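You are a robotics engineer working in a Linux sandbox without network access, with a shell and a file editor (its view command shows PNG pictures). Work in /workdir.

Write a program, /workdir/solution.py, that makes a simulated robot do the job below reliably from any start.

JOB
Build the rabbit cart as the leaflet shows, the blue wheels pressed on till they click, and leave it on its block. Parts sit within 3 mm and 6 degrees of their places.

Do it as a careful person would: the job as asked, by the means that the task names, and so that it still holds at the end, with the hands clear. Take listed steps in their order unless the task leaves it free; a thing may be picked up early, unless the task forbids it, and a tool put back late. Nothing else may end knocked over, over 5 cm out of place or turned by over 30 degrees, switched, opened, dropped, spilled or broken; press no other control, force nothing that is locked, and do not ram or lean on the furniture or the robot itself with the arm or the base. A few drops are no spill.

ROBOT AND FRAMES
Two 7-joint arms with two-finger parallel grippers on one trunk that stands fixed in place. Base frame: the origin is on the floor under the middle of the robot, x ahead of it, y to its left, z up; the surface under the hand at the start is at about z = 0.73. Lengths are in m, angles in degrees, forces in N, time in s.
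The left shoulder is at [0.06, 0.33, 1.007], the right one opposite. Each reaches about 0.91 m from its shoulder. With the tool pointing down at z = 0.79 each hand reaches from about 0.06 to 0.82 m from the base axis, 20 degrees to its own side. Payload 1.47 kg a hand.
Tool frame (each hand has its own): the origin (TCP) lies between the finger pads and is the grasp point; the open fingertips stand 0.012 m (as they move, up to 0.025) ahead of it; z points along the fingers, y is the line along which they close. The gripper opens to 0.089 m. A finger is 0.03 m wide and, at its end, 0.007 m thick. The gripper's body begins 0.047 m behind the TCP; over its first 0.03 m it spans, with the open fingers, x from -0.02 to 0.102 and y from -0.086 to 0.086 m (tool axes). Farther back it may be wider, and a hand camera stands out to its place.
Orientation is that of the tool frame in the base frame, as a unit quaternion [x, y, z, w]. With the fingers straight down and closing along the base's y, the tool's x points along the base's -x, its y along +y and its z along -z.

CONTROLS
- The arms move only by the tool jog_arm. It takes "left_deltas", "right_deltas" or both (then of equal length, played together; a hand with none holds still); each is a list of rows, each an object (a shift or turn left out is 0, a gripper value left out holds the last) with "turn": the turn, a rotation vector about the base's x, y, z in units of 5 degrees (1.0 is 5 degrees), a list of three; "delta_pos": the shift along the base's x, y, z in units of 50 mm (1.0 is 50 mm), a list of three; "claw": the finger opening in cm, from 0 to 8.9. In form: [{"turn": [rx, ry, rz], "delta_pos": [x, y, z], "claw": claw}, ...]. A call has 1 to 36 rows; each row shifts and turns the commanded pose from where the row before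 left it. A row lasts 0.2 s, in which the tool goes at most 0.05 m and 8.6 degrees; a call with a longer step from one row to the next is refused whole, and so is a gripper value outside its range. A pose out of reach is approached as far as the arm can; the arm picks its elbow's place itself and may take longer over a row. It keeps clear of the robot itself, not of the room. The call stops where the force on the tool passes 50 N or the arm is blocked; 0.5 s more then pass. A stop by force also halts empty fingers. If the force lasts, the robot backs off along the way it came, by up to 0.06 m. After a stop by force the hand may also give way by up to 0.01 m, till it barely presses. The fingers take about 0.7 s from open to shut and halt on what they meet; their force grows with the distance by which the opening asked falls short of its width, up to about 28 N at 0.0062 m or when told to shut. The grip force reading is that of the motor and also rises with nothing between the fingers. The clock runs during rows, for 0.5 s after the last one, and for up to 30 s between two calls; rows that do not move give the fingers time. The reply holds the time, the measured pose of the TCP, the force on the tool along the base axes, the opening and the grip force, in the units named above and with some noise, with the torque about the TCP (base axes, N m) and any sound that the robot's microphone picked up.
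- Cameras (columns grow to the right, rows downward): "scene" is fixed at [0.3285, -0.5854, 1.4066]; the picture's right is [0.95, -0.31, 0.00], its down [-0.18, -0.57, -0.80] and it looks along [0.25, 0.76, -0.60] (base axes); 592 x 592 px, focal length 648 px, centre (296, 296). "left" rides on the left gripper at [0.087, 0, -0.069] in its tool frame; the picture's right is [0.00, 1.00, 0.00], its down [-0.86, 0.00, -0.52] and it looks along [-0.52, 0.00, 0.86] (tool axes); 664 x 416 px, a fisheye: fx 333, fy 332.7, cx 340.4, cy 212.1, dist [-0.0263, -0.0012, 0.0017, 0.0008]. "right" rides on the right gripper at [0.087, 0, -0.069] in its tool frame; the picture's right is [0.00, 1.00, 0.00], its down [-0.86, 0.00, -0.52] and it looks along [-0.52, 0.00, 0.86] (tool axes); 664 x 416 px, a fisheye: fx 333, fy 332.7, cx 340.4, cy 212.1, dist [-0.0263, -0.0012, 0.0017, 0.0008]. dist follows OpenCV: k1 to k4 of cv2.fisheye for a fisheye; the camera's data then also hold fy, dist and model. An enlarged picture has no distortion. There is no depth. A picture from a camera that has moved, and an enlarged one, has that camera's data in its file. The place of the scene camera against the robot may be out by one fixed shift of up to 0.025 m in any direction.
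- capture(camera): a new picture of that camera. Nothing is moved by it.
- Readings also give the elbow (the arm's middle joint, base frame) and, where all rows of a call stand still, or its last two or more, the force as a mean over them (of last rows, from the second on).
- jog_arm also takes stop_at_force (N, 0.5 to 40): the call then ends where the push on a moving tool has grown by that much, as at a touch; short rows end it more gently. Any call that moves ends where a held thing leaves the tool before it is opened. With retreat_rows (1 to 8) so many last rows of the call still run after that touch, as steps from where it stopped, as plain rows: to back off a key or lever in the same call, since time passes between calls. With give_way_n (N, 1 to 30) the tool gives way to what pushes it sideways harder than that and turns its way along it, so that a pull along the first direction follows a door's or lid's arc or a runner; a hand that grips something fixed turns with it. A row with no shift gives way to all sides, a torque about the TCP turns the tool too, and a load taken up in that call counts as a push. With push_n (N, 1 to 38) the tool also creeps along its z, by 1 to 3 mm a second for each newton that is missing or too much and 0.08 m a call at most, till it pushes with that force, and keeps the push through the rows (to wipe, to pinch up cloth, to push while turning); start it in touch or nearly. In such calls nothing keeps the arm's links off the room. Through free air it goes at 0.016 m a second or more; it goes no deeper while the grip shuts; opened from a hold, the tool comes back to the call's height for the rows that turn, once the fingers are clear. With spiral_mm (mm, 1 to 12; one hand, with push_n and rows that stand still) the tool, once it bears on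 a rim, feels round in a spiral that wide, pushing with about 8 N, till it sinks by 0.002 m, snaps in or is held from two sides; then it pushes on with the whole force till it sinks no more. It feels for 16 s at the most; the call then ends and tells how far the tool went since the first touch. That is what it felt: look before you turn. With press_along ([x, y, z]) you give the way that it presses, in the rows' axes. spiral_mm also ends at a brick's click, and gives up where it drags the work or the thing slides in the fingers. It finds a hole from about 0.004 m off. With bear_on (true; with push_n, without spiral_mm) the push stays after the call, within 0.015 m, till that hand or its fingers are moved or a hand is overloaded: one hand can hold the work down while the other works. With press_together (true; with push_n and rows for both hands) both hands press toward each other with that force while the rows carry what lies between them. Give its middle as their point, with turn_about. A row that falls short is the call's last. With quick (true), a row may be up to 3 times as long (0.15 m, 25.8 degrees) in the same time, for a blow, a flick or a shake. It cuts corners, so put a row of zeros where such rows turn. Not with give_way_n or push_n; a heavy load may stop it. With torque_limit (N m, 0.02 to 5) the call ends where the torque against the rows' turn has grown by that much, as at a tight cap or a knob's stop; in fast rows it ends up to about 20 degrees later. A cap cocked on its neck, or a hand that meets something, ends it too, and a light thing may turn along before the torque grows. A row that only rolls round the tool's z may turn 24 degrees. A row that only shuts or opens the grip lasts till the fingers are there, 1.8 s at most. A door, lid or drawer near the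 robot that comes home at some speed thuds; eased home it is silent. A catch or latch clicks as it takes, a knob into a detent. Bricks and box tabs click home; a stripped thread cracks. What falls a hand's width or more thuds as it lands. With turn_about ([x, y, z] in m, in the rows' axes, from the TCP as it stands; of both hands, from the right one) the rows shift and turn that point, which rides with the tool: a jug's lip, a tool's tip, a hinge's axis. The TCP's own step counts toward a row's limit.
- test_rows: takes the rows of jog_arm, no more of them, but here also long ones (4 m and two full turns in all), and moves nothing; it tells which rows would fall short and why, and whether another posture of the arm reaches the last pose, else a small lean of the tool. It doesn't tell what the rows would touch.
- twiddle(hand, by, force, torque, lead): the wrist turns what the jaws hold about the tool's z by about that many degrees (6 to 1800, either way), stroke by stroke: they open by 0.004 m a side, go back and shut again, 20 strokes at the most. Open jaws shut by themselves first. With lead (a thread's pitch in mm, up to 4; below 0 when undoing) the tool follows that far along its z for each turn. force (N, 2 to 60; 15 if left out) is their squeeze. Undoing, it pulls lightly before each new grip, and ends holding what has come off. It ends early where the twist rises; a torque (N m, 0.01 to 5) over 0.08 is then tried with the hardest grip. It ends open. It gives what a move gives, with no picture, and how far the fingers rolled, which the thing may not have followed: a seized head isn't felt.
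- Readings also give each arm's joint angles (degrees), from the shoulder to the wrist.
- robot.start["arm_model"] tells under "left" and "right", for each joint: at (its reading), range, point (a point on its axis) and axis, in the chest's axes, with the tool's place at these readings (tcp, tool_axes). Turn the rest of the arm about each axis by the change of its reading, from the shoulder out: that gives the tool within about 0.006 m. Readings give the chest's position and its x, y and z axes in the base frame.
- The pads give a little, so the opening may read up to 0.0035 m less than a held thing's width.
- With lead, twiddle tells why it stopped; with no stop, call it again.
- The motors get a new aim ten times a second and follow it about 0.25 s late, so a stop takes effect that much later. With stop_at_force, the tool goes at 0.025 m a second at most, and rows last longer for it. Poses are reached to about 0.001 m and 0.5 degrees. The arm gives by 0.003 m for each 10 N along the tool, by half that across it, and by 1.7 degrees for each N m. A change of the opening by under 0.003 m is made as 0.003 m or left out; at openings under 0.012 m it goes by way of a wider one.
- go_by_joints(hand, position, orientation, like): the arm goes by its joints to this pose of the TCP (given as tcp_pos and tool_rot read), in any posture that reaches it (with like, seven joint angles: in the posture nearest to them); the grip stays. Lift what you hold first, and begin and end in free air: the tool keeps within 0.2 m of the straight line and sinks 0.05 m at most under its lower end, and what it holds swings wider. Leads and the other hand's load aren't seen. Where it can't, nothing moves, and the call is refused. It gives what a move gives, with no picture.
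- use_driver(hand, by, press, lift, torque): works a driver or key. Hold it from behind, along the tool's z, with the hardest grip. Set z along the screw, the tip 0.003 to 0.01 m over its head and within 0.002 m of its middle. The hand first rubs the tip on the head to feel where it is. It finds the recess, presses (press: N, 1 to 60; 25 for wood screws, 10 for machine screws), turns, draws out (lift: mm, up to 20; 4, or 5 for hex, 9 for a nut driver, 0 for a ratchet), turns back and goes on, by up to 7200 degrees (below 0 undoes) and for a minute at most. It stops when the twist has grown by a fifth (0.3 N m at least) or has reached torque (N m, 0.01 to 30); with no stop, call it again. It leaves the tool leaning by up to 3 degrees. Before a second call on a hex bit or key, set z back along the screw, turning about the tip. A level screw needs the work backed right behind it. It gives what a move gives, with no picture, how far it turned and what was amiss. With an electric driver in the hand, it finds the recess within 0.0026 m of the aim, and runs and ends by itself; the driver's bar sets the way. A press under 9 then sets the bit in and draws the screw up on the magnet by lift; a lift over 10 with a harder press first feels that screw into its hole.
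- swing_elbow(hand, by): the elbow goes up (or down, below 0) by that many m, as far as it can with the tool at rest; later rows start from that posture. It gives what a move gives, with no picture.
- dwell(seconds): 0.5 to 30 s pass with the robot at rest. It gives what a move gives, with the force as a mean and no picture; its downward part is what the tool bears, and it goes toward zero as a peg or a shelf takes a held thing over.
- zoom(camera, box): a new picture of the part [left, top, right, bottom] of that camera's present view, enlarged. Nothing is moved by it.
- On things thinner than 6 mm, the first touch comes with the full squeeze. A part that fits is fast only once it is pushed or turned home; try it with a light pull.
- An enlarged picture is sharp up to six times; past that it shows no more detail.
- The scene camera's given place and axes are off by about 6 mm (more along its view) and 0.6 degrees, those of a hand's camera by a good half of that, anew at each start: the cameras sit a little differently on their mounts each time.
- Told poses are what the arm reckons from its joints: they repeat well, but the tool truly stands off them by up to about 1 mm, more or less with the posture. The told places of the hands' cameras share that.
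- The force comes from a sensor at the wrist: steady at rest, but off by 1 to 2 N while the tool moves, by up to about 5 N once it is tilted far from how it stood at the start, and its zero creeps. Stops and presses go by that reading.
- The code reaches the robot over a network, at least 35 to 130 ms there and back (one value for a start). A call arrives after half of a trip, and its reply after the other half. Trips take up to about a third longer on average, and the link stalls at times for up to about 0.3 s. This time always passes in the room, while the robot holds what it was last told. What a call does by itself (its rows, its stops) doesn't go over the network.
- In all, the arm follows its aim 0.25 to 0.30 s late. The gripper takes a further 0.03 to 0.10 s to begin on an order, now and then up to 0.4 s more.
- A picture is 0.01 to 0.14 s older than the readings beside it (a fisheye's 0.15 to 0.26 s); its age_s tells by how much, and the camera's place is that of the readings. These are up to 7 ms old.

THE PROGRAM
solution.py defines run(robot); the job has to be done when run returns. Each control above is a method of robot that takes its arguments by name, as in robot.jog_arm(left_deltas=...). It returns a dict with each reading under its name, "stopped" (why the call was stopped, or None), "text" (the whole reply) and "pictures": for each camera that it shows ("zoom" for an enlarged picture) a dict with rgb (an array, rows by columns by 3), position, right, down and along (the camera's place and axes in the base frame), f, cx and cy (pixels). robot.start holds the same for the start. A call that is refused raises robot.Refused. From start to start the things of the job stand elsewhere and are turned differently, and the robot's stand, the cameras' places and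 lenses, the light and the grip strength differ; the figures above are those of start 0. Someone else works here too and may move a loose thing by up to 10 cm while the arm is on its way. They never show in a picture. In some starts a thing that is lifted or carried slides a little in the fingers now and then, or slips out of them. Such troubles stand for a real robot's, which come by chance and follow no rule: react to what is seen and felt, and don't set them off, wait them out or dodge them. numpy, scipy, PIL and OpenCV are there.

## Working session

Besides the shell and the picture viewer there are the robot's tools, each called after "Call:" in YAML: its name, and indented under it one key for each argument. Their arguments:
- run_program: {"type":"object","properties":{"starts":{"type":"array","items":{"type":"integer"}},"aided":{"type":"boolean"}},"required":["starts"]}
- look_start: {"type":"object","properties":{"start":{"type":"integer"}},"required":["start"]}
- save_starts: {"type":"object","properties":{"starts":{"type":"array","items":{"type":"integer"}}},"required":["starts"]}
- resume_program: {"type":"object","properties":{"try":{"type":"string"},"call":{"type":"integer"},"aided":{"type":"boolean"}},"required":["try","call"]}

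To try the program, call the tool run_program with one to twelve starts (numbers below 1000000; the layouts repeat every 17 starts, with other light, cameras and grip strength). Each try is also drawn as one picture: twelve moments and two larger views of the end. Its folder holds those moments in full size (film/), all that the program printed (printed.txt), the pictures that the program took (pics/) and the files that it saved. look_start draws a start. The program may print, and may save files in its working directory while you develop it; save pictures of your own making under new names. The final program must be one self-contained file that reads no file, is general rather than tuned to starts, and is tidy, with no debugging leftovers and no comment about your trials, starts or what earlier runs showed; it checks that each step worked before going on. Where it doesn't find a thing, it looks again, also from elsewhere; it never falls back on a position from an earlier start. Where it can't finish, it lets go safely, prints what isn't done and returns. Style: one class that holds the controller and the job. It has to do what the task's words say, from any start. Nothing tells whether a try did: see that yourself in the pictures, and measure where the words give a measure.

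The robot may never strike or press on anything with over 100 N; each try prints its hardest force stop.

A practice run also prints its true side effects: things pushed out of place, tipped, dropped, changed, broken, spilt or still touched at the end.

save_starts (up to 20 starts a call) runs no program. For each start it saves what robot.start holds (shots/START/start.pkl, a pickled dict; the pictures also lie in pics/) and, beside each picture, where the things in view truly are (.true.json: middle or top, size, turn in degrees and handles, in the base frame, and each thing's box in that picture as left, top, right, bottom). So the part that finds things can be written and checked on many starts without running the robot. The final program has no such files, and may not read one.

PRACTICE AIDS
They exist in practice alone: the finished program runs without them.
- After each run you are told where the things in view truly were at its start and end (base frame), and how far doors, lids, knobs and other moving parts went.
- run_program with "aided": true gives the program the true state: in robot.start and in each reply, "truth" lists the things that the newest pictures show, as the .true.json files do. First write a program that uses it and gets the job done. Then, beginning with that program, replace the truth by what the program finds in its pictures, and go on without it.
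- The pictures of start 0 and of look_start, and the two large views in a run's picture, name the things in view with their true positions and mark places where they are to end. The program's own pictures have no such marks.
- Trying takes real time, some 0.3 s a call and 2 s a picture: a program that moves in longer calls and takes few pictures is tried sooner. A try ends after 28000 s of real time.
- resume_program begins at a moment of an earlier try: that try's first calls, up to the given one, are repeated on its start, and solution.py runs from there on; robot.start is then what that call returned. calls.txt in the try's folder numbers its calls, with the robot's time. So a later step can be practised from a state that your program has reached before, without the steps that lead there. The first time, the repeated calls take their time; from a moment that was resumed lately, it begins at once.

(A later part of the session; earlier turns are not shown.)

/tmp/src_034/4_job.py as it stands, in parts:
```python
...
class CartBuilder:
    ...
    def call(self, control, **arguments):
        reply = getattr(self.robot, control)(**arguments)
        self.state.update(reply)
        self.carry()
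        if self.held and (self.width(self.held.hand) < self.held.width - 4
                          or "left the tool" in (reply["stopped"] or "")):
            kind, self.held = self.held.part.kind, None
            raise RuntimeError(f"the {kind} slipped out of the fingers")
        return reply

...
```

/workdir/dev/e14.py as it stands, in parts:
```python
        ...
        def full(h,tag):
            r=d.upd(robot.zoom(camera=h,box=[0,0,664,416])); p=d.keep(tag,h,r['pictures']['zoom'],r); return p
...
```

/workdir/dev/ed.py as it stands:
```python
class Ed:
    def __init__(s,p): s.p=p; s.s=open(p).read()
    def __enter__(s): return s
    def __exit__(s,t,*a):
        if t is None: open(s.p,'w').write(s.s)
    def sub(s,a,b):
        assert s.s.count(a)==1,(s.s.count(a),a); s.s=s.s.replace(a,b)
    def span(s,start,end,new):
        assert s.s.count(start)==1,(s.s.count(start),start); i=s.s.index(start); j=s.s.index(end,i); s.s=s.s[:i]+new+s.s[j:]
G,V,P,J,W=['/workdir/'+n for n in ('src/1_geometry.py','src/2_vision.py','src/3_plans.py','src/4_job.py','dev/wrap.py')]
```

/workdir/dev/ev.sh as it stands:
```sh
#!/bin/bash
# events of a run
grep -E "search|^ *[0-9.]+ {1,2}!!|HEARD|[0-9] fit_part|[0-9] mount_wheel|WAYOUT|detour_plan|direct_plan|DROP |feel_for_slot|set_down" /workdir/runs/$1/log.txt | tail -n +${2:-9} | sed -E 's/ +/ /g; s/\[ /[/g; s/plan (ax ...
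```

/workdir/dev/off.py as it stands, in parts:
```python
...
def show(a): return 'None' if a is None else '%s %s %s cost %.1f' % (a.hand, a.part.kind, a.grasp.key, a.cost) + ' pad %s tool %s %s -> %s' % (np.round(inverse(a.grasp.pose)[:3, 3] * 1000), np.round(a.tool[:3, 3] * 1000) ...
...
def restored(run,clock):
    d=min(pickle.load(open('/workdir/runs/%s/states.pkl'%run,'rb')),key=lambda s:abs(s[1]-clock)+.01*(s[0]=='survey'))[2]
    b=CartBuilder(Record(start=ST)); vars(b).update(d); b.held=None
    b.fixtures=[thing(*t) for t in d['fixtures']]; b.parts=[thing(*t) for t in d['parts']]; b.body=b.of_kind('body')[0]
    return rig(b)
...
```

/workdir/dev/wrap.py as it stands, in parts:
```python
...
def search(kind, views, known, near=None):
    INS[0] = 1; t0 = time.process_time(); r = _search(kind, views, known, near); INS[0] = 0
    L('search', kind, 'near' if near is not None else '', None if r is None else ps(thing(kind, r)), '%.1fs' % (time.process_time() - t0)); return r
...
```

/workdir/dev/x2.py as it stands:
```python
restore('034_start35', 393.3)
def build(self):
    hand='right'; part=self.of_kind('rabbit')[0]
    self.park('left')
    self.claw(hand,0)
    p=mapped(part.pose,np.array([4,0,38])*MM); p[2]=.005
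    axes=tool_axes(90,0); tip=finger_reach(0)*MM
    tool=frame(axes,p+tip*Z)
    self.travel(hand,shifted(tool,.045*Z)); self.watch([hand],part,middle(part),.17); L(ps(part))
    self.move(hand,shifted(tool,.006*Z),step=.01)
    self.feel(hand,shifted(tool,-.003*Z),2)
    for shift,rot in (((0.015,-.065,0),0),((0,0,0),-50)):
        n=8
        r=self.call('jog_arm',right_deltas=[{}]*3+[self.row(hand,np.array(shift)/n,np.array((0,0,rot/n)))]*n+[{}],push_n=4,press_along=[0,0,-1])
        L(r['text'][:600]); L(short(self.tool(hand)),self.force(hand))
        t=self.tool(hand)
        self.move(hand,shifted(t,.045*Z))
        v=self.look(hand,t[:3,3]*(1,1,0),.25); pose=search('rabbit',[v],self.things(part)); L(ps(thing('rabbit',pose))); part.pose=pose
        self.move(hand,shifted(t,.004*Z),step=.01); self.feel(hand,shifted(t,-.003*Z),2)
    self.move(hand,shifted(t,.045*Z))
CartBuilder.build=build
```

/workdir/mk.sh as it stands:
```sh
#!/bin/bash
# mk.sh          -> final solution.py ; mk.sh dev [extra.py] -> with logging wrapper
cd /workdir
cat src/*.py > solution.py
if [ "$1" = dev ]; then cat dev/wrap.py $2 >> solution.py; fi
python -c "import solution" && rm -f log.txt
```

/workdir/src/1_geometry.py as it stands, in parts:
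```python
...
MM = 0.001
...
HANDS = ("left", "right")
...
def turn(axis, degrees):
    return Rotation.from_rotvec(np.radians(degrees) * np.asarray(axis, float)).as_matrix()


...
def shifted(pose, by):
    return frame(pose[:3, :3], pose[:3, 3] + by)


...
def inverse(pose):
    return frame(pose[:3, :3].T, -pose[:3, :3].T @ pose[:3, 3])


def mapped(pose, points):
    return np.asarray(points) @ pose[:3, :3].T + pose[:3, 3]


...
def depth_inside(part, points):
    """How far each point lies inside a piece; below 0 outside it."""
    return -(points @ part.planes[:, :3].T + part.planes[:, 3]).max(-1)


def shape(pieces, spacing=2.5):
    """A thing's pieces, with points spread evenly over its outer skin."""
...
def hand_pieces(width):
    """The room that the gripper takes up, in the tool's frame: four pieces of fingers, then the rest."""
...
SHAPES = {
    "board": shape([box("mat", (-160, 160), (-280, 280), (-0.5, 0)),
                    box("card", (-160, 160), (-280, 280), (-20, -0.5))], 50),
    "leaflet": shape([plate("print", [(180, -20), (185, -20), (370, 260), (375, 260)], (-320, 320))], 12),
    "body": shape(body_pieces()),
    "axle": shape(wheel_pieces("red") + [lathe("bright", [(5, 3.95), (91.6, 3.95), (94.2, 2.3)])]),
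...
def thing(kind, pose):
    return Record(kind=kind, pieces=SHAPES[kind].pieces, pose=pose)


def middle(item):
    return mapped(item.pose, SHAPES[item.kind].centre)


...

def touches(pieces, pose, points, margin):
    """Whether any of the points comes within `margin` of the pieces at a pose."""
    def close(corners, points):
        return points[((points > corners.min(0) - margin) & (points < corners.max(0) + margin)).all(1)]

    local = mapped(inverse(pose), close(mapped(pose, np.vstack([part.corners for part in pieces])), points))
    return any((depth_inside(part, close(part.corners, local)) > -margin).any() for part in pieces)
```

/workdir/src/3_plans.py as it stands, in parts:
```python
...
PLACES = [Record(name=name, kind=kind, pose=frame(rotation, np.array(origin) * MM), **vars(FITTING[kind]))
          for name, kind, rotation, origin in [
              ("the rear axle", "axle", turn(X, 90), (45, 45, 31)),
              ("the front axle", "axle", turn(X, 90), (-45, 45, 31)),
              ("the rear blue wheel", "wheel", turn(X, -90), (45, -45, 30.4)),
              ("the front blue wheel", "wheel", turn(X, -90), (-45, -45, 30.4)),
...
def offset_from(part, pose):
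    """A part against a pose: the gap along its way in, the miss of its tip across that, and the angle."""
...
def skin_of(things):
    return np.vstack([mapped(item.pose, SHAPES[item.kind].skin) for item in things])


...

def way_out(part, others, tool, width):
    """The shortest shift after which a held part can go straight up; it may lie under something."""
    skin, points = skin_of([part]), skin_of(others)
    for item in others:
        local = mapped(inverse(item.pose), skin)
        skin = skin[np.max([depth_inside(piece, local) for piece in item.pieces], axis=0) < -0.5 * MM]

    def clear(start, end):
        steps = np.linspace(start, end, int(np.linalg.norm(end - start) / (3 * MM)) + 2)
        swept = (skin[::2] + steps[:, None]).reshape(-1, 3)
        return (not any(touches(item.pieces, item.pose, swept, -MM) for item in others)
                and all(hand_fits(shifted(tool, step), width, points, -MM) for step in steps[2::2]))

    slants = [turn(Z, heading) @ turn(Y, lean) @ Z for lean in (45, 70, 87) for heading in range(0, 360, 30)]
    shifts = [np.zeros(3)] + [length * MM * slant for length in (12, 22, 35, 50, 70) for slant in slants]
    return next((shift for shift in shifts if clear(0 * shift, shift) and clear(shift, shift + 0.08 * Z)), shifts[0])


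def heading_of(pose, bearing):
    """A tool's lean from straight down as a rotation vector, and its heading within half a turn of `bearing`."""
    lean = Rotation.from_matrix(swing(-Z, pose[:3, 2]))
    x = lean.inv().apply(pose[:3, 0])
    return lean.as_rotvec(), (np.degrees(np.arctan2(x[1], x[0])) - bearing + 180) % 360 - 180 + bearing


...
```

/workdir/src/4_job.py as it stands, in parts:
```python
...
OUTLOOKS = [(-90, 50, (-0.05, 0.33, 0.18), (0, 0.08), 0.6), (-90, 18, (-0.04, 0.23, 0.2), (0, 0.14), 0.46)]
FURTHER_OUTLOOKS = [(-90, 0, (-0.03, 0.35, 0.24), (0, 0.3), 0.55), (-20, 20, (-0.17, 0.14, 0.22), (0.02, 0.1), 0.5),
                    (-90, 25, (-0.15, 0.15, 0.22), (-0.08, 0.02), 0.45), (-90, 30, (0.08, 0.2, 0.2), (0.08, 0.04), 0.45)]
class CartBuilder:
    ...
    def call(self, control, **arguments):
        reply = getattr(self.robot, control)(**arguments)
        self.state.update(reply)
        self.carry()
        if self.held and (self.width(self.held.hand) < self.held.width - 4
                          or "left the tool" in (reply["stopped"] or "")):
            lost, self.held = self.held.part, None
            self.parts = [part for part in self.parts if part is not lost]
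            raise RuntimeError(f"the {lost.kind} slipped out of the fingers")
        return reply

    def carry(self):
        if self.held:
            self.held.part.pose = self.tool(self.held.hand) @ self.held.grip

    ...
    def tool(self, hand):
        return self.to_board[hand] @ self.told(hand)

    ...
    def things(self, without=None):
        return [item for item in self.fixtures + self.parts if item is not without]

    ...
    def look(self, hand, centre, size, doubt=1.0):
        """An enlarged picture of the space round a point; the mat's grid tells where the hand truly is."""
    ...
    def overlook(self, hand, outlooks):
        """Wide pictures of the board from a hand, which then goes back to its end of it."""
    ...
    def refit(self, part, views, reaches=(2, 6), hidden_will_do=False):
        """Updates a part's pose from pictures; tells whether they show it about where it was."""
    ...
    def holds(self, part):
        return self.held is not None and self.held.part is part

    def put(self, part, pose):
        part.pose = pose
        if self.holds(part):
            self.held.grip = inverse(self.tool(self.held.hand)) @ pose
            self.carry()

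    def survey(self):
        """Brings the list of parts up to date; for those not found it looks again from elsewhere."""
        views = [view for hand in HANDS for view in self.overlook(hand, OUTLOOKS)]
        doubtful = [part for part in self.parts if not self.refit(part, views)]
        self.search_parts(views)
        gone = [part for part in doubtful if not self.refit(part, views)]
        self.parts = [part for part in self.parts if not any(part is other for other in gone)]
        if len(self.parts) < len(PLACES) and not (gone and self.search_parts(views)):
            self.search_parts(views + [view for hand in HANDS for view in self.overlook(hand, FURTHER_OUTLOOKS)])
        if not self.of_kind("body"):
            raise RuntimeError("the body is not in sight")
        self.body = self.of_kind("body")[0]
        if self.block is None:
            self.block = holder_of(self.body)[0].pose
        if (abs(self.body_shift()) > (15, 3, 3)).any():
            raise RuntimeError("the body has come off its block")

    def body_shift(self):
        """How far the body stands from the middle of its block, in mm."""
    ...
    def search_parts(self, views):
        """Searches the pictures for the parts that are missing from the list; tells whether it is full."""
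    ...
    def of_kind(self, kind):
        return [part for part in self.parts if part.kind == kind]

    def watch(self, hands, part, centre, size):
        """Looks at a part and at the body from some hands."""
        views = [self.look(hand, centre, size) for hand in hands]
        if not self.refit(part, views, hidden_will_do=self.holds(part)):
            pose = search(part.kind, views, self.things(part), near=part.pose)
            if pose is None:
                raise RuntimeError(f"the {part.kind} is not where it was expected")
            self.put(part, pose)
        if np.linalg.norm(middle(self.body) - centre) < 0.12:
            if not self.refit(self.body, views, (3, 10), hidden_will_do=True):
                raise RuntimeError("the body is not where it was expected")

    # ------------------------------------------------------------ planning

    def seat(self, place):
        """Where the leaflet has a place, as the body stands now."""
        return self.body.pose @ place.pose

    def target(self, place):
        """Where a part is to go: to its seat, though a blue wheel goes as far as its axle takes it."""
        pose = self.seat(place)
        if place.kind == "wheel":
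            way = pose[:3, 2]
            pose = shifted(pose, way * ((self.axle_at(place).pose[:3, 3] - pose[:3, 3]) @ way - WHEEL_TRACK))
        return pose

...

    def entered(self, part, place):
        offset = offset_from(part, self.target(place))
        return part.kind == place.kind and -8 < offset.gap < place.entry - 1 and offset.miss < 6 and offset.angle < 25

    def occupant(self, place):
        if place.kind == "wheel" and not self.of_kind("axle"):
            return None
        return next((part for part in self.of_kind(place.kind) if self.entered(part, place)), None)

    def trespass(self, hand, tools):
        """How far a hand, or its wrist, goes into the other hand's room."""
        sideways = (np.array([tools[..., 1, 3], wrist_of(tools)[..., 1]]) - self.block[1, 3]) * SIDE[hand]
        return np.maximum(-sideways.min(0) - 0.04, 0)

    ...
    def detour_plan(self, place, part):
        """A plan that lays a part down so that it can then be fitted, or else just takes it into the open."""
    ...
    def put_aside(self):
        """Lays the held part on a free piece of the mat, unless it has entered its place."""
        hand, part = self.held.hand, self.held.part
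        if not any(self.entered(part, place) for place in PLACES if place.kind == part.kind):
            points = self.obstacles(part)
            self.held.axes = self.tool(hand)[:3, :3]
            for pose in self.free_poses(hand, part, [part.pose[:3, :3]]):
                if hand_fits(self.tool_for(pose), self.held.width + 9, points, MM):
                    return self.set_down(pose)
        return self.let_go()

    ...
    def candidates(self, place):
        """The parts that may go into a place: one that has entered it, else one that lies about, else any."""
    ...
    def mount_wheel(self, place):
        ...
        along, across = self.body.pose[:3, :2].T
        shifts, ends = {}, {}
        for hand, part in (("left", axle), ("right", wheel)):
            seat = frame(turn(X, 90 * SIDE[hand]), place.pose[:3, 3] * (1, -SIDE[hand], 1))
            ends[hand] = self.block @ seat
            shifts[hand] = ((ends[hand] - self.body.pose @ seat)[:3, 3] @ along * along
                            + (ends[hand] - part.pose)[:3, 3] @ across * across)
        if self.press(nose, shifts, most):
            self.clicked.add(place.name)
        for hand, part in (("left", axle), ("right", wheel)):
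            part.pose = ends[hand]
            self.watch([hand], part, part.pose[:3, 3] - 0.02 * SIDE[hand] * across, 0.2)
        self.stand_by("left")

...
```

```bash
cd /workdir; echo "restore('034_start35', 393.3)" > dev/x2.py; ./mk.sh dev dev/x2.py
```

```text
(no output)
```

Call:
resume_program:
  try: "034_start35"
  call: 260

```text
start 35: the program ran to its end; ended at 1029 s after 455 calls; force stops 0; side effects: none; picture: runs/036_start35/film.png
truly, at the start (base frame, m): red wheel axle middle [0.51, 0.105, 0.775], turned 90.0 degrees; wooden carrot middle [0.6, -0.34, 0.787], turned -90.0 degrees; red wheel axle middle [0.51, -0.04, 0.775], turned 90.0 degrees; wooden carrot middle [0.675, -0.34, 0.787], turned -90.0 degrees; rabbit driver middle [0.511, -0.295, 0.796], turned -90.0 degrees; blue wheel middle [0.51, -0.161, 0.775], turned -64.0 degrees; blue wheel middle [0.51, -0.226, 0.775], turned -64.0 degrees; cart body middle [0.66, -0.1, 0.798], turned -90.0 degrees; cart board middle [0.615, -0.1, 0.757], turned -90.0 degrees
truly, at the end (base frame, m): red wheel axle middle [0.616, -0.099, 0.78], turned -179.0 degrees; wooden carrot middle [0.698, -0.115, 0.833], turned 60.0 degrees; red wheel axle middle [0.706, -0.098, 0.78], turned -179.0 degrees; wooden carrot middle [0.699, -0.085, 0.833], turned -90.0 degrees; rabbit driver middle [0.632, -0.1, 0.846], turned -91.0 degrees; blue wheel middle [0.706, -0.144, 0.78], turned -179.0 degrees; blue wheel middle [0.616, -0.145, 0.78], turned -179.0 degrees; cart body middle [0.661, -0.1, 0.798], turned -90.0 degrees; cart board middle [0.615, -0.1, 0.757], turned -90.0 degrees
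Mishap: the rabbit slipped out of the fingers.
Mishap: the carrot slipped out of the fingers.
The rabbit cart is built.
clock 1028.7 cpu 133 wall 929 looks 83 MB 542
```

```bash
cd /workdir; bash dev/ev.sh 036_start35 1; grep -c unreachable runs/036_start35/log.txt
```

```text
 408.4 fit_part the rabbit
 408.4 =direct_plan None None goal None
 408.4 =detour_plan right plan rabbit (7, -1, 300) cost 8.8 pad [-36.8 33.6 6.9] tool [-51.5 -54.7 27.9] (h-1 l1,-30) -> (h136 l21,22) goal rabbit [36.4 -150.9 2.6] z[-57.3 0. 0. ] x[0. 57.3 0. ]
 446.1 set_down [36.4 -150.9 2.6](h90 l0,90)
 474.7 =direct_plan right plan rabbit (1, -1, 130) cost 14.8 pad [47.7 -21.5 76. ] tool [-51.1 -159. 30.7] (h-9 l-7,-39) -> (h-94 l50,8) goal rabbit [15.3 -0.3 50.1] z[0.3 -0.1 57.3] x[57.3 0.7 -0.3]
 515.5 feel_for_slot the rabbit
 528.0 !! feel_for_slot the rabbit slipped out of the fingers
 528.0 !! fit_part the rabbit slipped out of the fingers
 556.6 search rabbit None
 604.0 search rabbit rabbit [25.6 -0.4 49.9] z[0.1 0. 57.3] x[57.3 -0.1 -0.1]
 604.0 mount_wheel the front blue wheel
 654.0 fit_part the rear axle
 654.0 =direct_plan left plan axle (0, 1, 310) cost 1.1 pad [9.5 0. 17.7] tool [101.1 63.9 37.9] (h-91 l-40,0) -> (h-90 l-40,0) goal axle [91.7 47.8 31. ] z[-0. -57.3 -0.1] x
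 695.4 mount_wheel the rear blue wheel
 695.4 =direct_plan right plan wheel (0, 1, 310) cost 1.2 pad [9.5 0. 17.7] tool [101.3 -64. 37.9] (h90 l40,0) -> (h90 l40,-0) goal wheel [94.2 -45.3 30.6] z[0.4 57.3 0.4] x
 798.6 fit_part the rabbit
 798.6 =direct_plan right plan rabbit (0, -1, 200) cost 0.1 pad [-17.7 0. 57.5] tool [22.7 -0.4 110.1] (h-0 l-0,-20) -> (h0 l0,-20) goal rabbit [15.9 -0.3 50. ] z[-0.1 -0. 57.3] x[57.3 0.5 0.1]
 825.2 search rabbit near rabbit [5.8 -1.5 115.4] z[-1.3 -2.6 57.2] x[57.2 3.8 1.5]
 843.0 feel_for_slot the rabbit
 864.3 fit_part the first carrot
 864.3 =direct_plan right plan carrot (0, 1, 200) cost 1.0 pad [-17. 0. 56.] tool [58.7 -242.4 57.9] (h60 l17,-10) -> (h60 l17,-10) goal carrot [83.9 14.6 47.8] z[-0. 0.1 57.3] x
 905.0 fit_part the second carrot
 905.0 =direct_plan right plan carrot (0, 1, 210) cost 1.5 pad [-23. 0. 58.8] tool [-19.5 -248. 61.5] (h60 l26,-15) -> (h60 l26,-15) goal carrot [83.8 -15.4 47.8] z[0.1 0.1 57.3] x
 929.4 !! fit_part the carrot slipped out of the fingers
 954.6 search carrot carrot [40.9 -119.7 9.2] z[-2.3 -57.2 -1.2] x
 954.6 fit_part the second carrot
 954.6 =direct_plan right plan carrot (1, 1, 220) cost 9.5 pad [-31.7 0. 73.7] tool [37.8 -196.9 30.8] (h-92 l51,-2) -> (h60 l35,-20) goal carrot [84.1 -15.3 47.7] z[-0. -0. 57.3] x
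8
```

View /workdir/runs/036_start35/film.png

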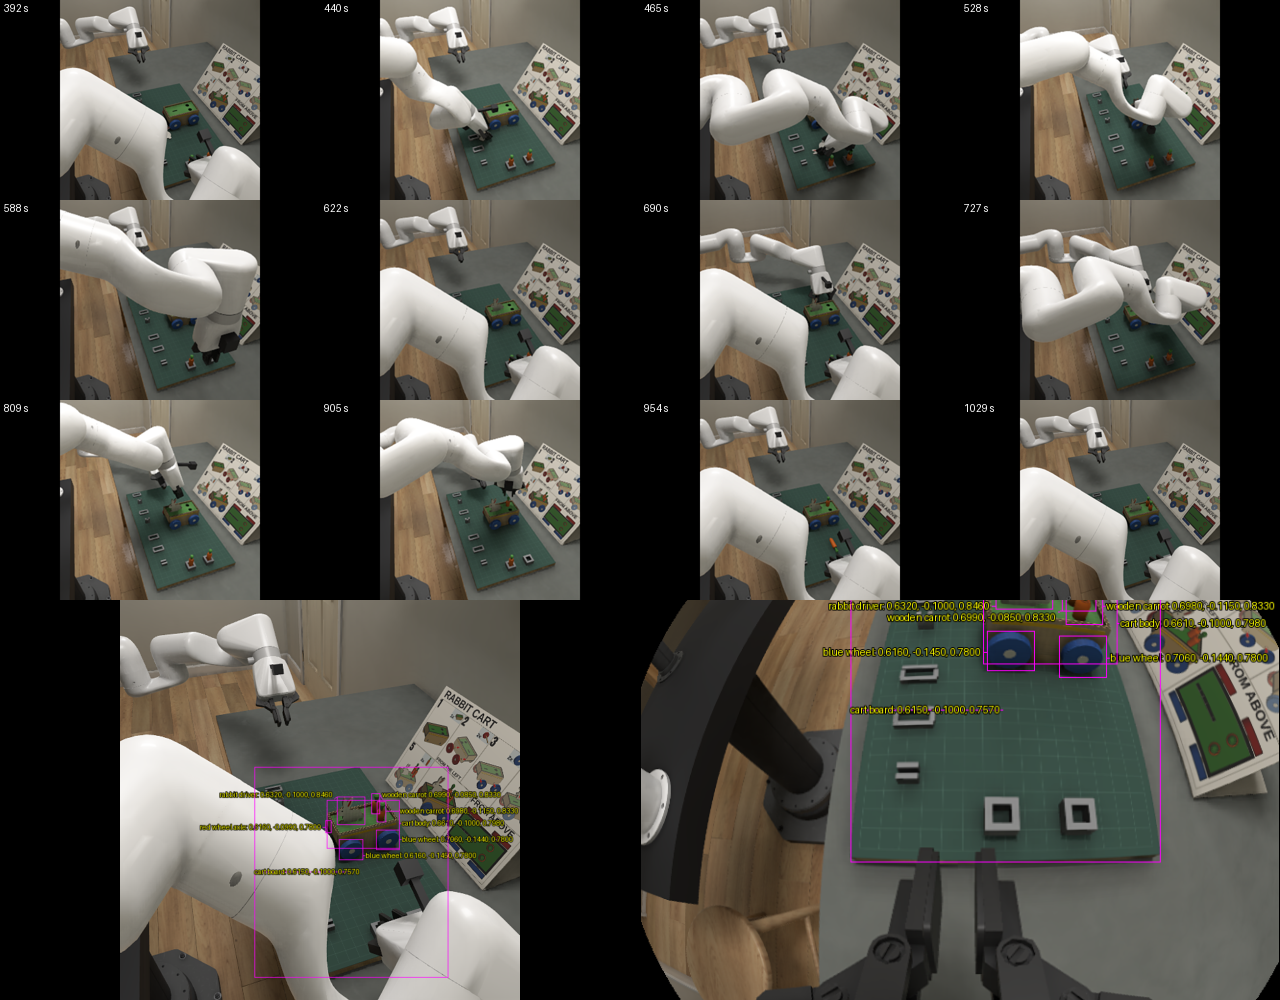

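```bash
cd /workdir; awk '$1>=474 && $1<=660' runs/036_start35/log.txt | grep -v -E "look#|park |=travel|=claw" | cut -c1-210 | sed -E 's/ +/ /g' | head -120
```

```text
 474.7 =direct_plan right plan rabbit (1, -1, 130) cost 14.8 pad [ 47.7 -21.5 76. ] tool [ -51.1 -159. 30.7] (h-9 l-7,-39) -> (h-94 l50,8) goal rabbit [15.3 -0.3 50.1] z[ 0.3 -0.1 57.3] x[57.3 0.7 -0.3] 
 478.0 pick plan rabbit (1, -1, 130) cost 14.8 pad [ 47.7 -21.5 76. ] tool [ -51.1 -159. 30.7] (h-9 l-7,-39) -> (h-94 l50,8)
 485.4 fit rabbit agree 0.84/601 d [-0. 0.1 0. ] [0.7 0.4 0.1]
 490.5 =feel True e [-0.4 0.1 -0.9] [ 0.1 0.1 -0.2] F [-0.3 0.6 -1.2] 0.0s
 491.7 =settle e [-0.5 0.2 0.2] [ 0.1 0.1 -0.2] F [-0.5 0.5 -1.2] 0.0s
 493.2 insert the rabbit ('left', 'right')
 493.2 lift
 505.3 =feel True e [ 0. -0.2 -0. ] [ 0.2 -0.1 -0.2] F [ 0.5 -0.7 1.4] 0.0s
 505.3 fit rabbit agree 0.63/142 d [ 0.4 -0.1 -0.3] [-1. -0.6 0.2]
 505.3 fit rabbit agree 0.80/145 d [ 0.5 -0.2 -0.3] [-1.8 -1.2 1. ]
 505.3 fit body agree 0.58/1411 d [ 1.5 -0.2 -0.4] [-0.2 -0.2 -0. ]
 505.3 fit body agree 0.80/1385 d [ 9.5 -0. -0.4] [-0.2 -0.2 -0. ]
 505.3 =watch_entry {'gap': 66.88, 'miss': 7.69, 'angle': 1.96} grip [ 48. -22. 76.7] [-44.1 10.6 -35. ] body [54.5 0.2 -0.3] z[ 0. 0. 57.3] x[57.3 0.7 -0. ] 2.4s
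 511.4 =feel True e [-0.8 0.5 0.3] [-0. 0.2 -0. ] F [ 0.6 -0.8 1.5] 0.0s
 512.6 =settle e [ 0. 0.2 -0.6] [-0. 0.2 -0. ] F [ 0.3 -0.3 1.5] 0.0s
 512.6 fit rabbit agree 0.76/417 d [ 0.4 0.5 -0.4] [ 0.6 -0.1 -0.1]
 512.6 fit body agree 0.84/1335 d [0.1 0.2 0.1] [ 0. -0.1 0. ]
 512.6 =watch_entry {'gap': 23.43, 'miss': 0.41, 'angle': 0.55} grip [ 47.9 -22.4 77.3] [-43.7 10.7 -35.5] body [54.7 0.4 -0.2] z[-0. -0. 57.3] x[57.3 0.7 0. ] 1.4s
 512.6 =line_up 24 {'gap': 23.43, 'miss': 0.41, 'angle': 0.55} 1.4s
 515.5 stopped: stopped in row 3 (right hand): the force on the tool changed by as much as was asked; the 
 515.5 =feel False e [ 0. 0. 19.6] [0. 0. 0.] F [ 0.2 -0.3 1.2] STOP 0.0s
 515.5 feel_for_slot the rabbit
 528.0 !! feel_for_slot the rabbit slipped out of the fingers
 528.0 !! insert the rabbit slipped out of the fingers
 528.0 !! fit_part the rabbit slipped out of the fingers
 528.0 make_safe
 556.6 fit body agree 0.73/866 d [ 1.1 -0.5 -0. ] [ 0. 0. -0.6]
 556.6 fit body agree 0.73/867 d [ 1.1 -0.5 -0. ] [ 0. 0. -0.6]
 556.6 fit axle agree 0.17/102 d [ 0.7 0.3 -0.1] [-0.5 -0. -0.5]
 556.6 fit axle agree 0.96/99 d [11.2 -1.1 0.4] [ 0. 0.3 -1.1]
 556.6 fit axle agree 0.11/121 d [ 0.4 0.2 -0.4] [-0.7 0. -0.3]
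 556.6 fit axle agree 1.00/110 d [11.4 0.1 0.1] [ 0. -0.1 -1. ]
 556.6 fit wheel agree 0.10/100 d [ 0.2 -1. -0.5] [ 0.4 -0. -0. ]
 556.6 fit wheel agree 0.98/100 d [10.2 -1.4 0.2] [ 0. -0.2 -0.7]
 556.6 fit wheel agree 0.10/121 d [ 0.3 -0.2 -0.1] [ 0.3 -0. -0.2]
 556.6 fit wheel agree 1.00/110 d [10.4 0. 0. ] [-0. 0.1 -0.7]
 556.6 fit carrot agree 0.87/71 d [ 0.1 -0. -0.1] [-0. -0. 0.]
 556.6 fit carrot agree 0.75/65 d [-0. -0.1 0.1] [-0.1 0.1 -0. ]
 556.6 search rabbit None 7.7s
 604.0 search rabbit rabbit [25.6 -0.4 49.9] z[ 0.1 0. 57.3] x[57.3 -0.1 -0.1] 16.4s
 604.0 =survey 
 604.0 mount_wheel the front blue wheel
 604.0 touch_cap left the front blue wheel axle
 626.6 =feel True e [-0.1 0.4 -0.1] [-0.1 0.2 -0.1] F [-0. -1.1 -0.8] 0.0s
 626.6 fit axle agree 1.00/150 d [ 0.1 -0.1 -0.2] [ 0.1 -0.2 0.3]
 626.6 fit body agree 0.96/393 d [0. 0. 0.3] [-0.1 0.1 -0.1]
 628.8 =settle e [ 0.2 -0.1 -0.3] [-0.2 -0.2 -0.1] F [-0. -1.2 -0.9] 0.0s
 630.3 =feel True e [ 0.5 0.5 -0.1] [-0. 0.2 -0. ] F [-0.1 -1. -0.8] 0.0s
 630.3 fit axle agree 0.98/105 d [-0. 0. -0.1] [-0.2 -0.1 -0.1]
 630.3 fit body agree 0.91/508 d [ 0. 0.1 -0.1] [ 0.1 -0. 0. ]
 630.3 touch_cap right the front blue wheel wheel
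 637.7 =feel True e [ 0.3 0.7 -0.1] [-0.3 0. 0.2] F [ 0.1 -0.7 1.4] 0.0s
 637.7 fit wheel agree 1.00/143 d [ 0. -0.4 -0.2] [-0.1 0.1 -0.1]
 637.7 fit body agree 0.93/503 d [-0.1 -0.1 -0.1] [ 0.1 -0. 0. ]
 639.8 =settle e [ 0.3 -0.6 0.2] [-0. -0.1 -0.4] F [ 0.5 -0.4 1.5] 0.0s
 641.2 =feel True e [-0.1 0. 0.4] [ 0.1 -0. 0.1] F [-0.2 -0.5 1.2] 0.0s
 641.2 press [15.2 0. 24.2] dict 4
 642.5 both [ 4.4 78.6 37.2] [ 0.1 1.4 -0.7] [ 4.4 -78.8 37. ] [ 0.6 -3.1 1.5]
 643.7 both [ 3.1 78.1 37.2] [ 0.1 2.1 -0.7] [ 2.2 -79.2 37. ] [ 0.6 -4. 1.1]
 644.9 both [ 2.2 78.8 37.1] [ 0.1 1.9 -0.7] [ 1.3 -78.5 36.9] [ 0.2 -4. 1. ]
 646.2 both [ 1.9 78.4 37.1] [ 0.2 2.5 -0.8] [ 1.4 -78.8 36.9] [ 0.3 -4.2 1. ]
 647.4 both [ 1.8 78.8 37.1] [ 0. 2.1 -0.7] [ 0.2 -78.7 37. ] [ 0.7 -4.1 1. ]
 648.7 both [ 1.5 78.7 37.1] [ 0.3 1.5 -0.8] [ 0.7 -78.9 37.1] [ 0.5 -3. 1. ]
 650.3 both [ 1.5 93.9 37.9] [-0. -1.1 -1. ] [ 1.3 -93.4 37.7] [ 0.2 -0.6 1.1]
 650.3 =press False 0.0s
 650.3 fit axle agree 0.99/146 d [ 0.6 0.5 -0.4] [-0.2 -0.1 -0.1]
 650.3 fit body agree 0.75/330 d [0.6 0.3 0.1] [-0.1 0.1 -0.2]
 650.3 fit wheel agree 1.00/139 d [ 0.5 0.4 -0.4] [ 0.3 -0.1 -0.1]
 650.3 fit body agree 0.65/424 d [-1.4 1.9 -1.2] [1.1 0. 0.1]
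 650.3 fit body agree 0.85/526 d [-9.6 -0.3 0. ] [ 0. -0. 0.1]
 654.0 fit_part the rear axle
 654.0 choose the rear axle
 654.0 unreachable [ 1.1 57.7 49.1](h-90 l-0,0)
 654.0 unreachable [ 1.1 57.7 49.1](h-90 l-0,0)
 654.0 =direct_plan left plan axle (0, 1, 310) cost 1.1 pad [ 9.5 0. 17.7] tool [101.1 63.9 37.9] (h-91 l-40,0) -> (h-90 l-40,0) goal axle [91.7 47.8 31. ] z[ -0. -57.3 -0.1] x 13.0s
```

```bash
cd /workdir; awk '$1>=408 && $1<=476' runs/036_start35/log.txt | grep -v -E "park |=claw" | cut -c1-210 | sed -E 's/ +/ /g' | head -50; echo ....;  awk '$1>=476 && $1<=506' runs/036_start35/log.txt | grep -E "travel|look" | cut -c1-210 | sed -E 's/ +/ /g';  echo ...; awk '$1>=654 && $1<=865' runs/036_start35/log.txt | grep -v -E "look#|park |=travel|=claw|both|settle| fit (axle|wheel|body) agree 0.[89]|agree 1.0|unreach" | cut -c1-170 | sed -E 's/ +/ /g' | head -70
```

```text
 408.4 fit body agree 0.82/920 d [0. 0.1 0. ] [ 0. -0. 0.]
 408.4 fit axle agree 0.95/102 d [ 0.1 -0. -0.1] [ 0. -0. 0.1]
 408.4 fit axle agree 1.00/110 d [-0. 0. -0.] [-0. 0. -0.]
 408.4 fit wheel agree 0.99/99 d [ 0.1 0.1 -0.1] [-0. -0. 0.]
 408.4 fit wheel agree 0.99/111 d [-0. 0. -0.] [ 0.1 -0.1 0.1]
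 408.4 fit carrot agree 0.89/72 d [ 0. -0. -0.1] [-0.1 -0. 0. ]
 408.4 fit carrot agree 0.83/65 d [ 0. -0.1 0. ] [-0. -0. -0.]
 408.4 fit rabbit agree 0.52/376 d [ 0. -0. 0.1] [-0.1 0.1 0. ]
 408.4 fit rabbit agree 0.52/384 d [0.1 0. 0.3] [-1.2 0.6 0.5]
 408.4 =survey 
 408.4 fit_part the rabbit
 408.4 choose the rabbit
 408.4 =direct_plan None None goal None 1.0s
 408.4 unreachable [ 56.9 -124.6 27.9](h126 l32,24)
 408.4 unreachable [ 56.9 -124.6 27.9](h-54 l32,24)
 408.4 =detour_plan right plan rabbit (7, -1, 300) cost 8.8 pad [-36.8 33.6 6.9] tool [-51.5 -54.7 27.9] (h-1 l1,-30) -> (h136 l21,22) goal rabbit [ 36.4 -150.9 2.6] z[-57.3 0. 0. ] x[ 0. 57.3 
 408.4 pick plan rabbit (7, -1, 300) cost 8.8 pad [-36.8 33.6 6.9] tool [-51.5 -54.7 27.9] (h-1 l1,-30) -> (h136 l21,22)
 435.1 =feel True e [-0.2 -0.2 -0.3] [-0.1 -0.2 -0.3] F [-0.4 0.2 -0.9] 0.0s
 435.1 =travel right [-51.5 -54.7 72.9](h-1 l1,-30) e [-0.2 -0.2 -0.3] [-0.1 -0.2 -0.3] F [-0.4 0.2 -0.9] 0.1s
 435.1 look#4 right f574 located [-0.3 1.4 -0.1]
 435.1 fit rabbit agree 0.72/365 d [ 0.1 -0. -0.2] [-1.1 -0. 0.3]
 435.1 fit body agree 0.92/167 d [-0.4 -0. 0.2] [0.2 0.3 0. ]
 440.3 =feel True e [0.1 0. 0.8] [ 0.1 -0.2 -0.3] F [-0.3 0.8 -1. ] 0.0s
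 441.5 =settle e [0. 0.1 0.1] [ 0.1 -0.2 -0.3] F [-0.4 0.5 -0.6] 0.0s
 443.3 lift
 446.1 set_down [ 36.4 -150.9 2.6](h90 l0,90)
 460.9 =feel True e [-0.2 0.7 -0.4] [0.1 0. 0.3] F [ 0.4 -0.5 1.1] 0.0s
 460.9 =travel right [ -7. -155.6 41.7](h136 l20,22) e [-0.2 0.7 -0.4] [0.1 0. 0.3] F [ 0.4 -0.5 1.1] 0.2s
 460.9 look#5 right f451 located [ 1.1 -1.7 -0.2]
 460.9 fit rabbit agree 0.73/396 d [-1.3 0.6 4.5] [-4.5 -5. 0.1]
 464.6 stopped: stopped in row 5 (right hand): the force on the tool changed by as much as was asked; the 
 464.6 =feel False e [ 0.6 -0.7 1.7] [ 0.2 -0.3 -0.1] F [ 0.5 -0.7 1.9] STOP 0.0s
 464.6 let_go
 467.9 look#6 right f497 located [-0.1 -0.2 0.1]
 467.9 fit rabbit agree 0.80/501 d [-0.7 0.1 -1.9] [-0.6 0.7 0.7]
 472.2 =travel right [ -50. -330. 180.](h90 l50,-0) e [1.2 0. 0.5] [-0.2 -0.1 0.2] F [ 0.4 -0.2 1.5] 0.0s
 474.7 =direct_plan right plan rabbit (1, -1, 130) cost 14.8 pad [ 47.7 -21.5 76. ] tool [ -51.1 -159. 30.7] (h-9 l-7,-39) -> (h-94 l50,8) goal rabbit [15.3 -0.3 50.1] z[ 0.3 -0.1 57.3] x[57.3 0.7 -0.3] 
....
 478.0 =travel left [ 15.4 160.1 110. ](h-90 l-60,-0) e [-0.1 0.1 0.3] [ 0.1 -0. -0. ] F [-0.3 -1.2 -1. ] 0.0s
 485.4 =travel right [ -51.1 -159. 75.7](h-9 l-7,-39) e [-1.6 -0.6 1. ] [ 0. -0.4 0.3] F [-0.5 0.3 -1.1] 0.1s
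 485.4 look#7 right f633 located [-0.6 1.8 -0.1]
 505.3 =travel right [ 9.6 -28.4 204.4](h-93 l50,8) e [ 0. -0.2 -0. ] [ 0.2 -0.1 -0.2] F [ 0.5 -0.7 1.4] 0.3s
 505.3 look#8 left f528 located [-0.4 0.1 -0.9]
 505.3 look#9 right f349 located [ 0.7 -0.1 0.7]
...
 654.0 fit_part the rear axle
 654.0 choose the rear axle
 654.0 =direct_plan left plan axle (0, 1, 310) cost 1.1 pad [ 9.5 0. 17.7] tool [101.1 63.9 37.9] (h-91 l-40,0) -> (h-90 l-40,0) goal axle [91.7 47.8 31. ] z[ -0. 
 675.3 pick plan axle (0, 1, 310) cost 1.1 pad [ 9.5 0. 17.7] tool [101.1 63.9 37.9] (h-91 l-40,0) -> (h-90 l-40,0)
 681.5 =feel True e [-0.2 0.1 -0.3] [ 0.2 -0. 0.3] F [-0.2 -1.1 -0.8] 0.0s
 681.5 fit axle agree 0.47/115 d [-0.3 -0.2 0. ] [ 0.4 -0. -0.2]
 681.5 fit axle agree 0.64/115 d [-5.8 0.1 0.1] [1.2 0. 0.6]
 681.5 fit body agree 0.79/520 d [0.1 1. 0.6] [ 0.5 -0.2 0. ]
 686.6 =feel True e [ 0. -0.2 -0.2] [0.2 0. 0.1] F [-0.1 -1.2 -0.6] 0.0s
 688.4 insert the rear axle ['left']
 688.4 fit axle agree 0.79/103 d [ 0. -0.7 -1. ] [-0.3 0. -0.1]
 688.4 fit body agree 0.79/586 d [ 1.8 -0.4 -0.3] [-0.3 0.2 -0.9]
 688.4 =watch_entry {'gap': -0.13, 'miss': 3.02, 'angle': 0.93} grip [ 8.9 -0.1 18.9] [43.4 -0.3 37.4] body [48.5 0.5 0.3] z[ 0. -0.2 57.3] x[57.3 -0.9 -0. ] 0.7s
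 690.3 stopped: stopped in row 3 (left hand): the force on the tool changed by as much as was asked; the c
 690.3 =feel False e [ 0.8 -19.7 -1.6] [-0.1 0.1 0.8] F [-0.5 -1.2 -0.5] STOP 0.0s
 690.3 =line_up 22 {'gap': 2.3, 'miss': 2.91, 'angle': 0.78} 0.0s
 691.6 =feel True e [-0. -0.7 -0. ] [ 0.1 -0.1 0. ] F [-0.2 -1. -0.9] 0.0s
 691.6 =watch_entry {'gap': 0.98, 'miss': 1.52, 'angle': 0.24} grip [ 9.4 -0.2 19.2] [43.4 0.2 37.4] body [49.5 0.7 0.2] z[ 0. -0.1 57.3] x[57.3 -0.4 -0. ] 0.5s
 691.6 let_go
 695.4 fit axle agree 0.76/113 d [ 0. 0. -0.4] [-0. -0. -0.4]
 695.4 fit body agree 0.78/656 d [0. 0.5 0.3] [ 0.3 -0.1 0. ]
 695.4 mount_wheel the rear blue wheel
 695.4 choose the rear blue wheel
 695.4 =direct_plan right plan wheel (0, 1, 310) cost 1.2 pad [ 9.5 0. 17.7] tool [101.3 -64. 37.9] (h90 l40,0) -> (h90 l40,-0) goal wheel [ 94.2 -45.3 30.6] z[ 0.
 695.4 touch_cap left the rear blue wheel axle
 717.6 =feel True e [ 0. -0.4 -0.7] [ 0.3 -0.2 0.1] F [-0. -1.2 -0.7] 0.0s
 721.1 =feel True e [-0.2 1. 0.2] [-0.2 -0. -0.2] F [-0. -1.3 -0.8] 0.0s
 721.1 pick plan wheel (0, 1, 310) cost 1.2 pad [ 9.5 0. 17.7] tool [101.3 -64. 37.9] (h90 l40,0) -> (h90 l40,-0)
 729.0 =feel True e [-0.2 -0.3 0.6] [ 0.1 0.3 -0.3] F [ 0.4 -0.1 1.3] 0.0s
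 729.0 fit wheel agree 0.44/114 d [-0.2 0.6 -0.4] [-0.7 -0. 0.2]
 729.0 fit wheel agree 0.63/114 d [-4.3 -0. -4.6] [-1.3 0. -0.9]
 734.0 =feel True e [-0. -0. -1.] [-0.2 -0.1 0.1] F [-0. -0.6 1.3] 0.0s
 737.0 insert the rear blue wheel ['right']
 737.0 fit wheel agree 0.66/92 d [ 0. -0.1 0.3] [0.6 0. 0.5]
 737.0 fit wheel agree 0.65/92 d [ 0.1 -0.1 0.4] [0.7 0. 1.1]
 737.0 =watch_entry {'gap': 0.69, 'miss': 4.45, 'angle': 0.55} grip [ 9. 0.3 18.2] [43.2 0.6 37.6] body [50.8 -0.2 0.1] z[-0.1 0.1 57.3] x[57.3 0.4 0.1] 1.3s
 739.9 stopped: stopped in row 4 (right hand): the force on the tool changed by as much as was asked; the 
 739.9 =feel False e [ 0.1 12.4 -3.2] [-0.3 -0. -0.2] F [0.2 0.1 1.2] STOP 0.0s
 739.9 =line_up 15 {'gap': 2.6, 'miss': 3.34, 'angle': 0.33} 0.0s
 741.1 =feel True e [ 0.4 -0.5 -0.3] [-0. 0. -0.1] F [ 0.1 -0.5 1.3] 0.0s
 741.1 fit wheel agree 0.71/92 d [0. 0.2 0. ] [-0.2 0. 0.3]
 741.1 fit wheel agree 0.68/88 d [-0. 0.1 -0.3] [-0.4 0. 0.6]
 741.1 =watch_entry {'gap': 0.5, 'miss': 3.63, 'angle': 0.68} grip [ 9.2 0.3 18.3] [43.1 0.3 37.8] body [50.8 -0.2 0. ] z[-0.2 -0. 57.3] x[57.3 0.2 0.2] 1.2s
 741.1 let_go
 745.9 touch_cap right the rear blue wheel wheel
 753.7 =feel True e [-0.1 -0.2 -0.7] [-0. -0. 0.] F [-0. -0.6 1.5] 0.0s
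 757.3 =feel True e [-0.3 -0.2 -0.7] [ 0.1 -0.1 -0. ] F [ 0.4 -0.9 1.3] 0.0s
 757.3 press [15.2 0. 24.2] dict 32
 795.0 =press False 0.1s
 798.6 fit_part the rabbit
 798.6 choose the rabbit
 798.6 =direct_plan right plan rabbit (0, -1, 200) cost 0.1 pad [-17.7 0. 57.5] tool [ 22.7 -0.4 110.1] (h-0 l-0,-20) -> (h0 l0,-20) goal rabbit [15.9 -0.3 50. ] z
 801.8 pick plan rabbit (0, -1, 200) cost 0.1 pad [-17.7 0. 57.5] tool [ 22.7 -0.4 110.1] (h-0 l-0,-20) -> (h0 l0,-20)
 811.8 =feel True e [0.5 0. 0.2] [-0.2 0.1 0.1] F [-0.4 -0.2 -0.6] 0.0s
 811.8 fit rabbit agree 0.77/236 d [-0.1 0.1 0.1] [ 0.1 -0.2 0.9]
 816.9 =feel True e [ 0.9 -0.1 -0.1] [-0.1 0. 0.2] F [-0.3 0. -0.7] 0.0s
 819.6 insert the rabbit ('left', 'right')
 819.6 lift
 825.2 =feel True e [ 0.2 -0.2 0.3] [ 0.3 0. -0.4] F [-0.4 0.1 -0.9] 0.0s
 825.2 fit rabbit agree 0.16/218 d [-0.8 -0.4 -0.2] [-0.2 -0.2 -0.6]
 825.2 fit rabbit agree 0.21/268 d [-0.9 1.1 0.6] [ 1.6 0. -1.8]
 825.2 search rabbit near rabbit [ 5.8 -1.5 115.4] z[-1.3 -2.6 57.2] x[57.2 3.8 1.5] 4.7s
 825.2 fit body agree 0.78/1059 d [-1.3 -0.5 -0.3] [-0.3 0.6 -0.5]
 825.2 =watch_entry {'gap': 65.5, 'miss': 9.55, 'angle': 4.77} grip [-26.9 1.6 55.3] [ 18.6 2.2 -54.1] body [45.2 -0.2 -0.1] z[ 0. 0. 57.3] x[57.3 0.1 -0. ] 6.
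 835.4 =feel True e [-0.7 -0.2 -0.4] [ 0.2 -0.4 0.3] F [-0.4 0. -0.8] 0.0s
 835.4 fit rabbit agree 0.64/256 d [ 0.7 -0.3 -1. ] [-0.4 -0.5 -0.1]
 835.4 fit rabbit agree 0.68/270 d [ 0.6 -0.8 -0.9] [-1.5 -0.2 -0.6]
 835.4 =watch_entry {'gap': 22.74, 'miss': 0.65, 'angle': 1.4} grip [-26.5 2.4 56.4] [ 18.4 0.8 -54.3] body [45.2 -0.2 -0.1] z[ 0. 0. 57.3] x[57.3 0.1 -0. ] 2
 838.8 =feel True e [ 0.2 -0.3 0.5] [-0.2 0.4 -0.3] F [ 0.2 0.4 -0.5] 0.0s
 840.0 fit rabbit agree 0.70/280 d [-0.4 0.2 0.2] [0.2 0.3 0. ]
```

```bash
cd /workdir; cat > /tmp/e.py <<'E'
exec(open('/workdir/dev/ed.py').read())
with Ed(P) as e:
    e.span("def way_out(", "def heading_of(", '''def way_out(part, others, tool, width):
    """The shift after which a held part can best go straight up; it may lie under something."""
    points = np.vstack([skin_of([part])[::3], mapped(tool, shape(hand_pieces(round(width))[:6], 7).skin)])
    points = points[depth_in(others, points) < -0.5 * MM]

    def snag(shift):
        steps = np.vstack([np.linspace(0, 1, 15)[:, None] * shift, shift + np.linspace(0, 0.08, 20)[:, None] * Z])
        return np.maximum(depth_in(others, (points + steps[:, None]).reshape(-1, 3)) - 0.5 * MM, 0).sum()

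    shifts = [np.zeros(3)]
    if snag(shifts[0]) > 2 * MM:
        shifts += [turn(Z, heading) @ turn(Y, lean) @ Z * length * MM
                   for heading, lean, length in product(range(0, 360, 30), (45, 70, 87), (12, 25, 45, 70))]
    return min(shifts, key=lambda shift: snag(shift) + 0.05 * np.linalg.norm(shift))


''')
with Ed(G) as e:
    e.sub('''def touches(''', '''def depth_in(things, points):
    """How far each point lies inside any of the things; below 0 outside them all."""
    depth = np.full(len(points), -1.0)
    for item in things:
        local, hull = mapped(inverse(item.pose), points), SHAPES[item.kind].hull
        near = np.flatnonzero(((local > hull.corners.min(0) - MM) & (local < hull.corners.max(0) + MM)).all(1))
        depth[near] = np.max([depth[near]] + [depth_inside(part, local[near]) for part in item.pieces], axis=0)
    return depth


def touches(''')
with Ed(J) as e:
    e.sub('''            lost, self.held = self.held.part, None
            self.parts = [part for part in self.parts if part is not lost]
            raise RuntimeError(f"the {lost.kind} slipped out of the fingers")''', '''            kind, self.held = self.held.part.kind, None
            raise RuntimeError(f"the {kind} slipped out of the fingers")''')
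    e.span("    def put(self, part, pose):", "        if not self.of_kind(\"body\"):", '''    def put(self, part, pose):
        """Notes a part's new pose; what is on the body goes along with it."""
        if part is self.body:
            for rider in [other for other in self.parts if self.on_cart(other) and not self.holds(other)]:
                rider.pose = pose @ inverse(part.pose) @ rider.pose
        part.pose = pose
        if self.holds(part):
            self.held.grip = inverse(self.tool(self.held.hand)) @ pose
            self.carry()

    def survey(self):
        """Brings the list of parts up to date; for those not found it looks again from elsewhere.

        Loose parts are searched for first, as they may hide those on the cart.
        """
        views = [view for hand in HANDS for view in self.overlook(hand, OUTLOOKS)]
        doubtful = sorted((part for part in self.parts if not self.refit(part, views)), key=self.on_cart)
        for part in doubtful:
            if not self.refit(part, views):
                self.parts = [other for other in self.parts if other is not part]
                self.search_parts(views)
        if not (len(self.parts) == len(PLACES) if doubtful else self.search_parts(views)):
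            self.search_parts(views + [view for hand in HANDS for view in self.overlook(hand, FURTHER_OUTLOOKS)])
''')
    e.span("        views = [self.look(hand, centre, size) for hand in hands]", "    # ------------------------------------------------------------ planning", '''        views = [self.look(hand, centre, size) for hand in hands]
        if np.linalg.norm(middle(self.body) - centre) < 0.12:
            if not self.refit(self.body, views, (3, 10), hidden_will_do=True):
                raise RuntimeError("the body is not where it was expected")
        if not self.refit(part, views, hidden_will_do=self.holds(part)):
            pose = search(part.kind, views, self.things(part), near=part.pose)
            if pose is None:
                raise RuntimeError(f"the {part.kind} is not where it was expected")
            self.put(part, pose)

''')
    e.span("    def entered(self, part, place):", "    def trespass", '''    def entered(self, part, place):
        if part.kind != place.kind or part.kind == "body" or part.kind == "wheel" and not self.of_kind("axle"):
            return False
        offset = offset_from(part, self.target(place))
        return -8 < offset.gap < place.entry - 1 and offset.miss < 6 and offset.angle < 25

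    def on_cart(self, part):
        return any(self.entered(part, place) for place in PLACES)

    def occupant(self, place):
        return next((part for part in self.parts if self.entered(part, place)), None)

''')
    e.sub("        if not any(self.entered(part, place) for place in PLACES if place.kind == part.kind):", "        if not self.on_cart(part):")
    e.sub('''            self.clicked.add(place.name)
''', '''            self.clicked.add(place.name)
        self.put(self.body, self.block)
''')
E
python /tmp/e.py
cat > /tmp/t2.py <<'E'
__name__='x'
exec(open('/workdir/dev/off.py').read())
b=restored('036_start35',408.4); place=PLACES[5]; p=b.detour_plan(place,b.candidates(place)[0]); print(show(p))
for d in ((0,0,0),(1,0,0),(0,-1,0),(1,-1,-1)):
    q=thing('rabbit',shifted(p.part.pose,np.array(d)*MM)); t0=time.time(); print(way_out(q,b.things(p.part),shifted(p.tool,np.array(d)*MM),69)*1000,time.time()-t0)
E
python /tmp/t2.py;  python dev/off.py | cut -c1-30,150-230 | head -9; sed -n '/def mount_wheel/,/def done/p' src/4_job.py
```

```text
right rabbit (7, -1, 300) cost 8.8 pad [-37.  34.   7.] tool [-51. -55.  28.] (h-1 l1,-30) -> (h136 l21,22) goal [  36. -151.    3.] z[-1.  0.  0.]
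[-15.31  -8.84  17.68] 5.14595627784729
[-15.31  -8.84  17.68] 5.126168966293335
[-15.31  -8.84  17.68] 5.010950803756714
[-15.31   8.84  17.68] 3.6113028526306152
(0.66, 0.05)
   direct left axle (0, 1, 310] out [0. 0. 0.] 1.0s 6
   direct left axle (0, 1, 310] out [0. 0. 0.] 0.5s 3
   direct right wheel (0, 1, 3t [0. 0. 0.] 1.1s 8
   direct right wheel (0, 1, 2t [0. 0. 0.] 0.6s 4
   direct right rabbit (0, -1,out [0. 0. 0.] 1.2s 2
   direct right carrot (0, 1, .] out [0. 0. 0.] 0.8s 7
   direct right carrot (0, 1, . 1.] out [0. 0. 0.] 0.6s 4
(0.76, 0)
    def mount_wheel(self, place):
        """Backs the axle with the left hand, slides a blue wheel on with the right, and presses it home.

        A wheel that is home already is only held lightly. Either way the cart ends in the middle of its block.
        """
        axle, wheel, plan = self.axle_at(place), self.occupant(place), None
        most = 4 if self.done(place) else 32
        if wheel is None or not self.on_axle(wheel, place):
            plan = self.choose(place)
            wheel = plan.part
        self.touch_cap("left", place, axle)
        self.watch_axle(place)
        if plan:
            self.pick(plan)
            self.insert(place, ["right"])
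            wheel.pose = turned(wheel.pose, turn(self.body.pose[:3, 0], DROOP), wheel.pose[:3, 3])
        nose = self.touch_cap("right", place, wheel)
        along, across = self.body.pose[:3, :2].T
        shifts, ends = {}, {}
        for hand, part in (("left", axle), ("right", wheel)):
            seat = frame(turn(X, 90 * SIDE[hand]), place.pose[:3, 3] * (1, -SIDE[hand], 1))
            ends[hand] = self.block @ seat
            shifts[hand] = ((ends[hand] - self.body.pose @ seat)[:3, 3] @ along * along
                            + (ends[hand] - part.pose)[:3, 3] @ across * across)
        if self.press(nose, shifts, most):
            self.clicked.add(place.name)
        self.put(self.body, self.block)
        for hand, part in (("left", axle), ("right", wheel)):
            part.pose = ends[hand]
            self.watch([hand], part, part.pose[:3, 3] - 0.02 * SIDE[hand] * across, 0.2)
        self.stand_by("left")

    def done(self, place):
```

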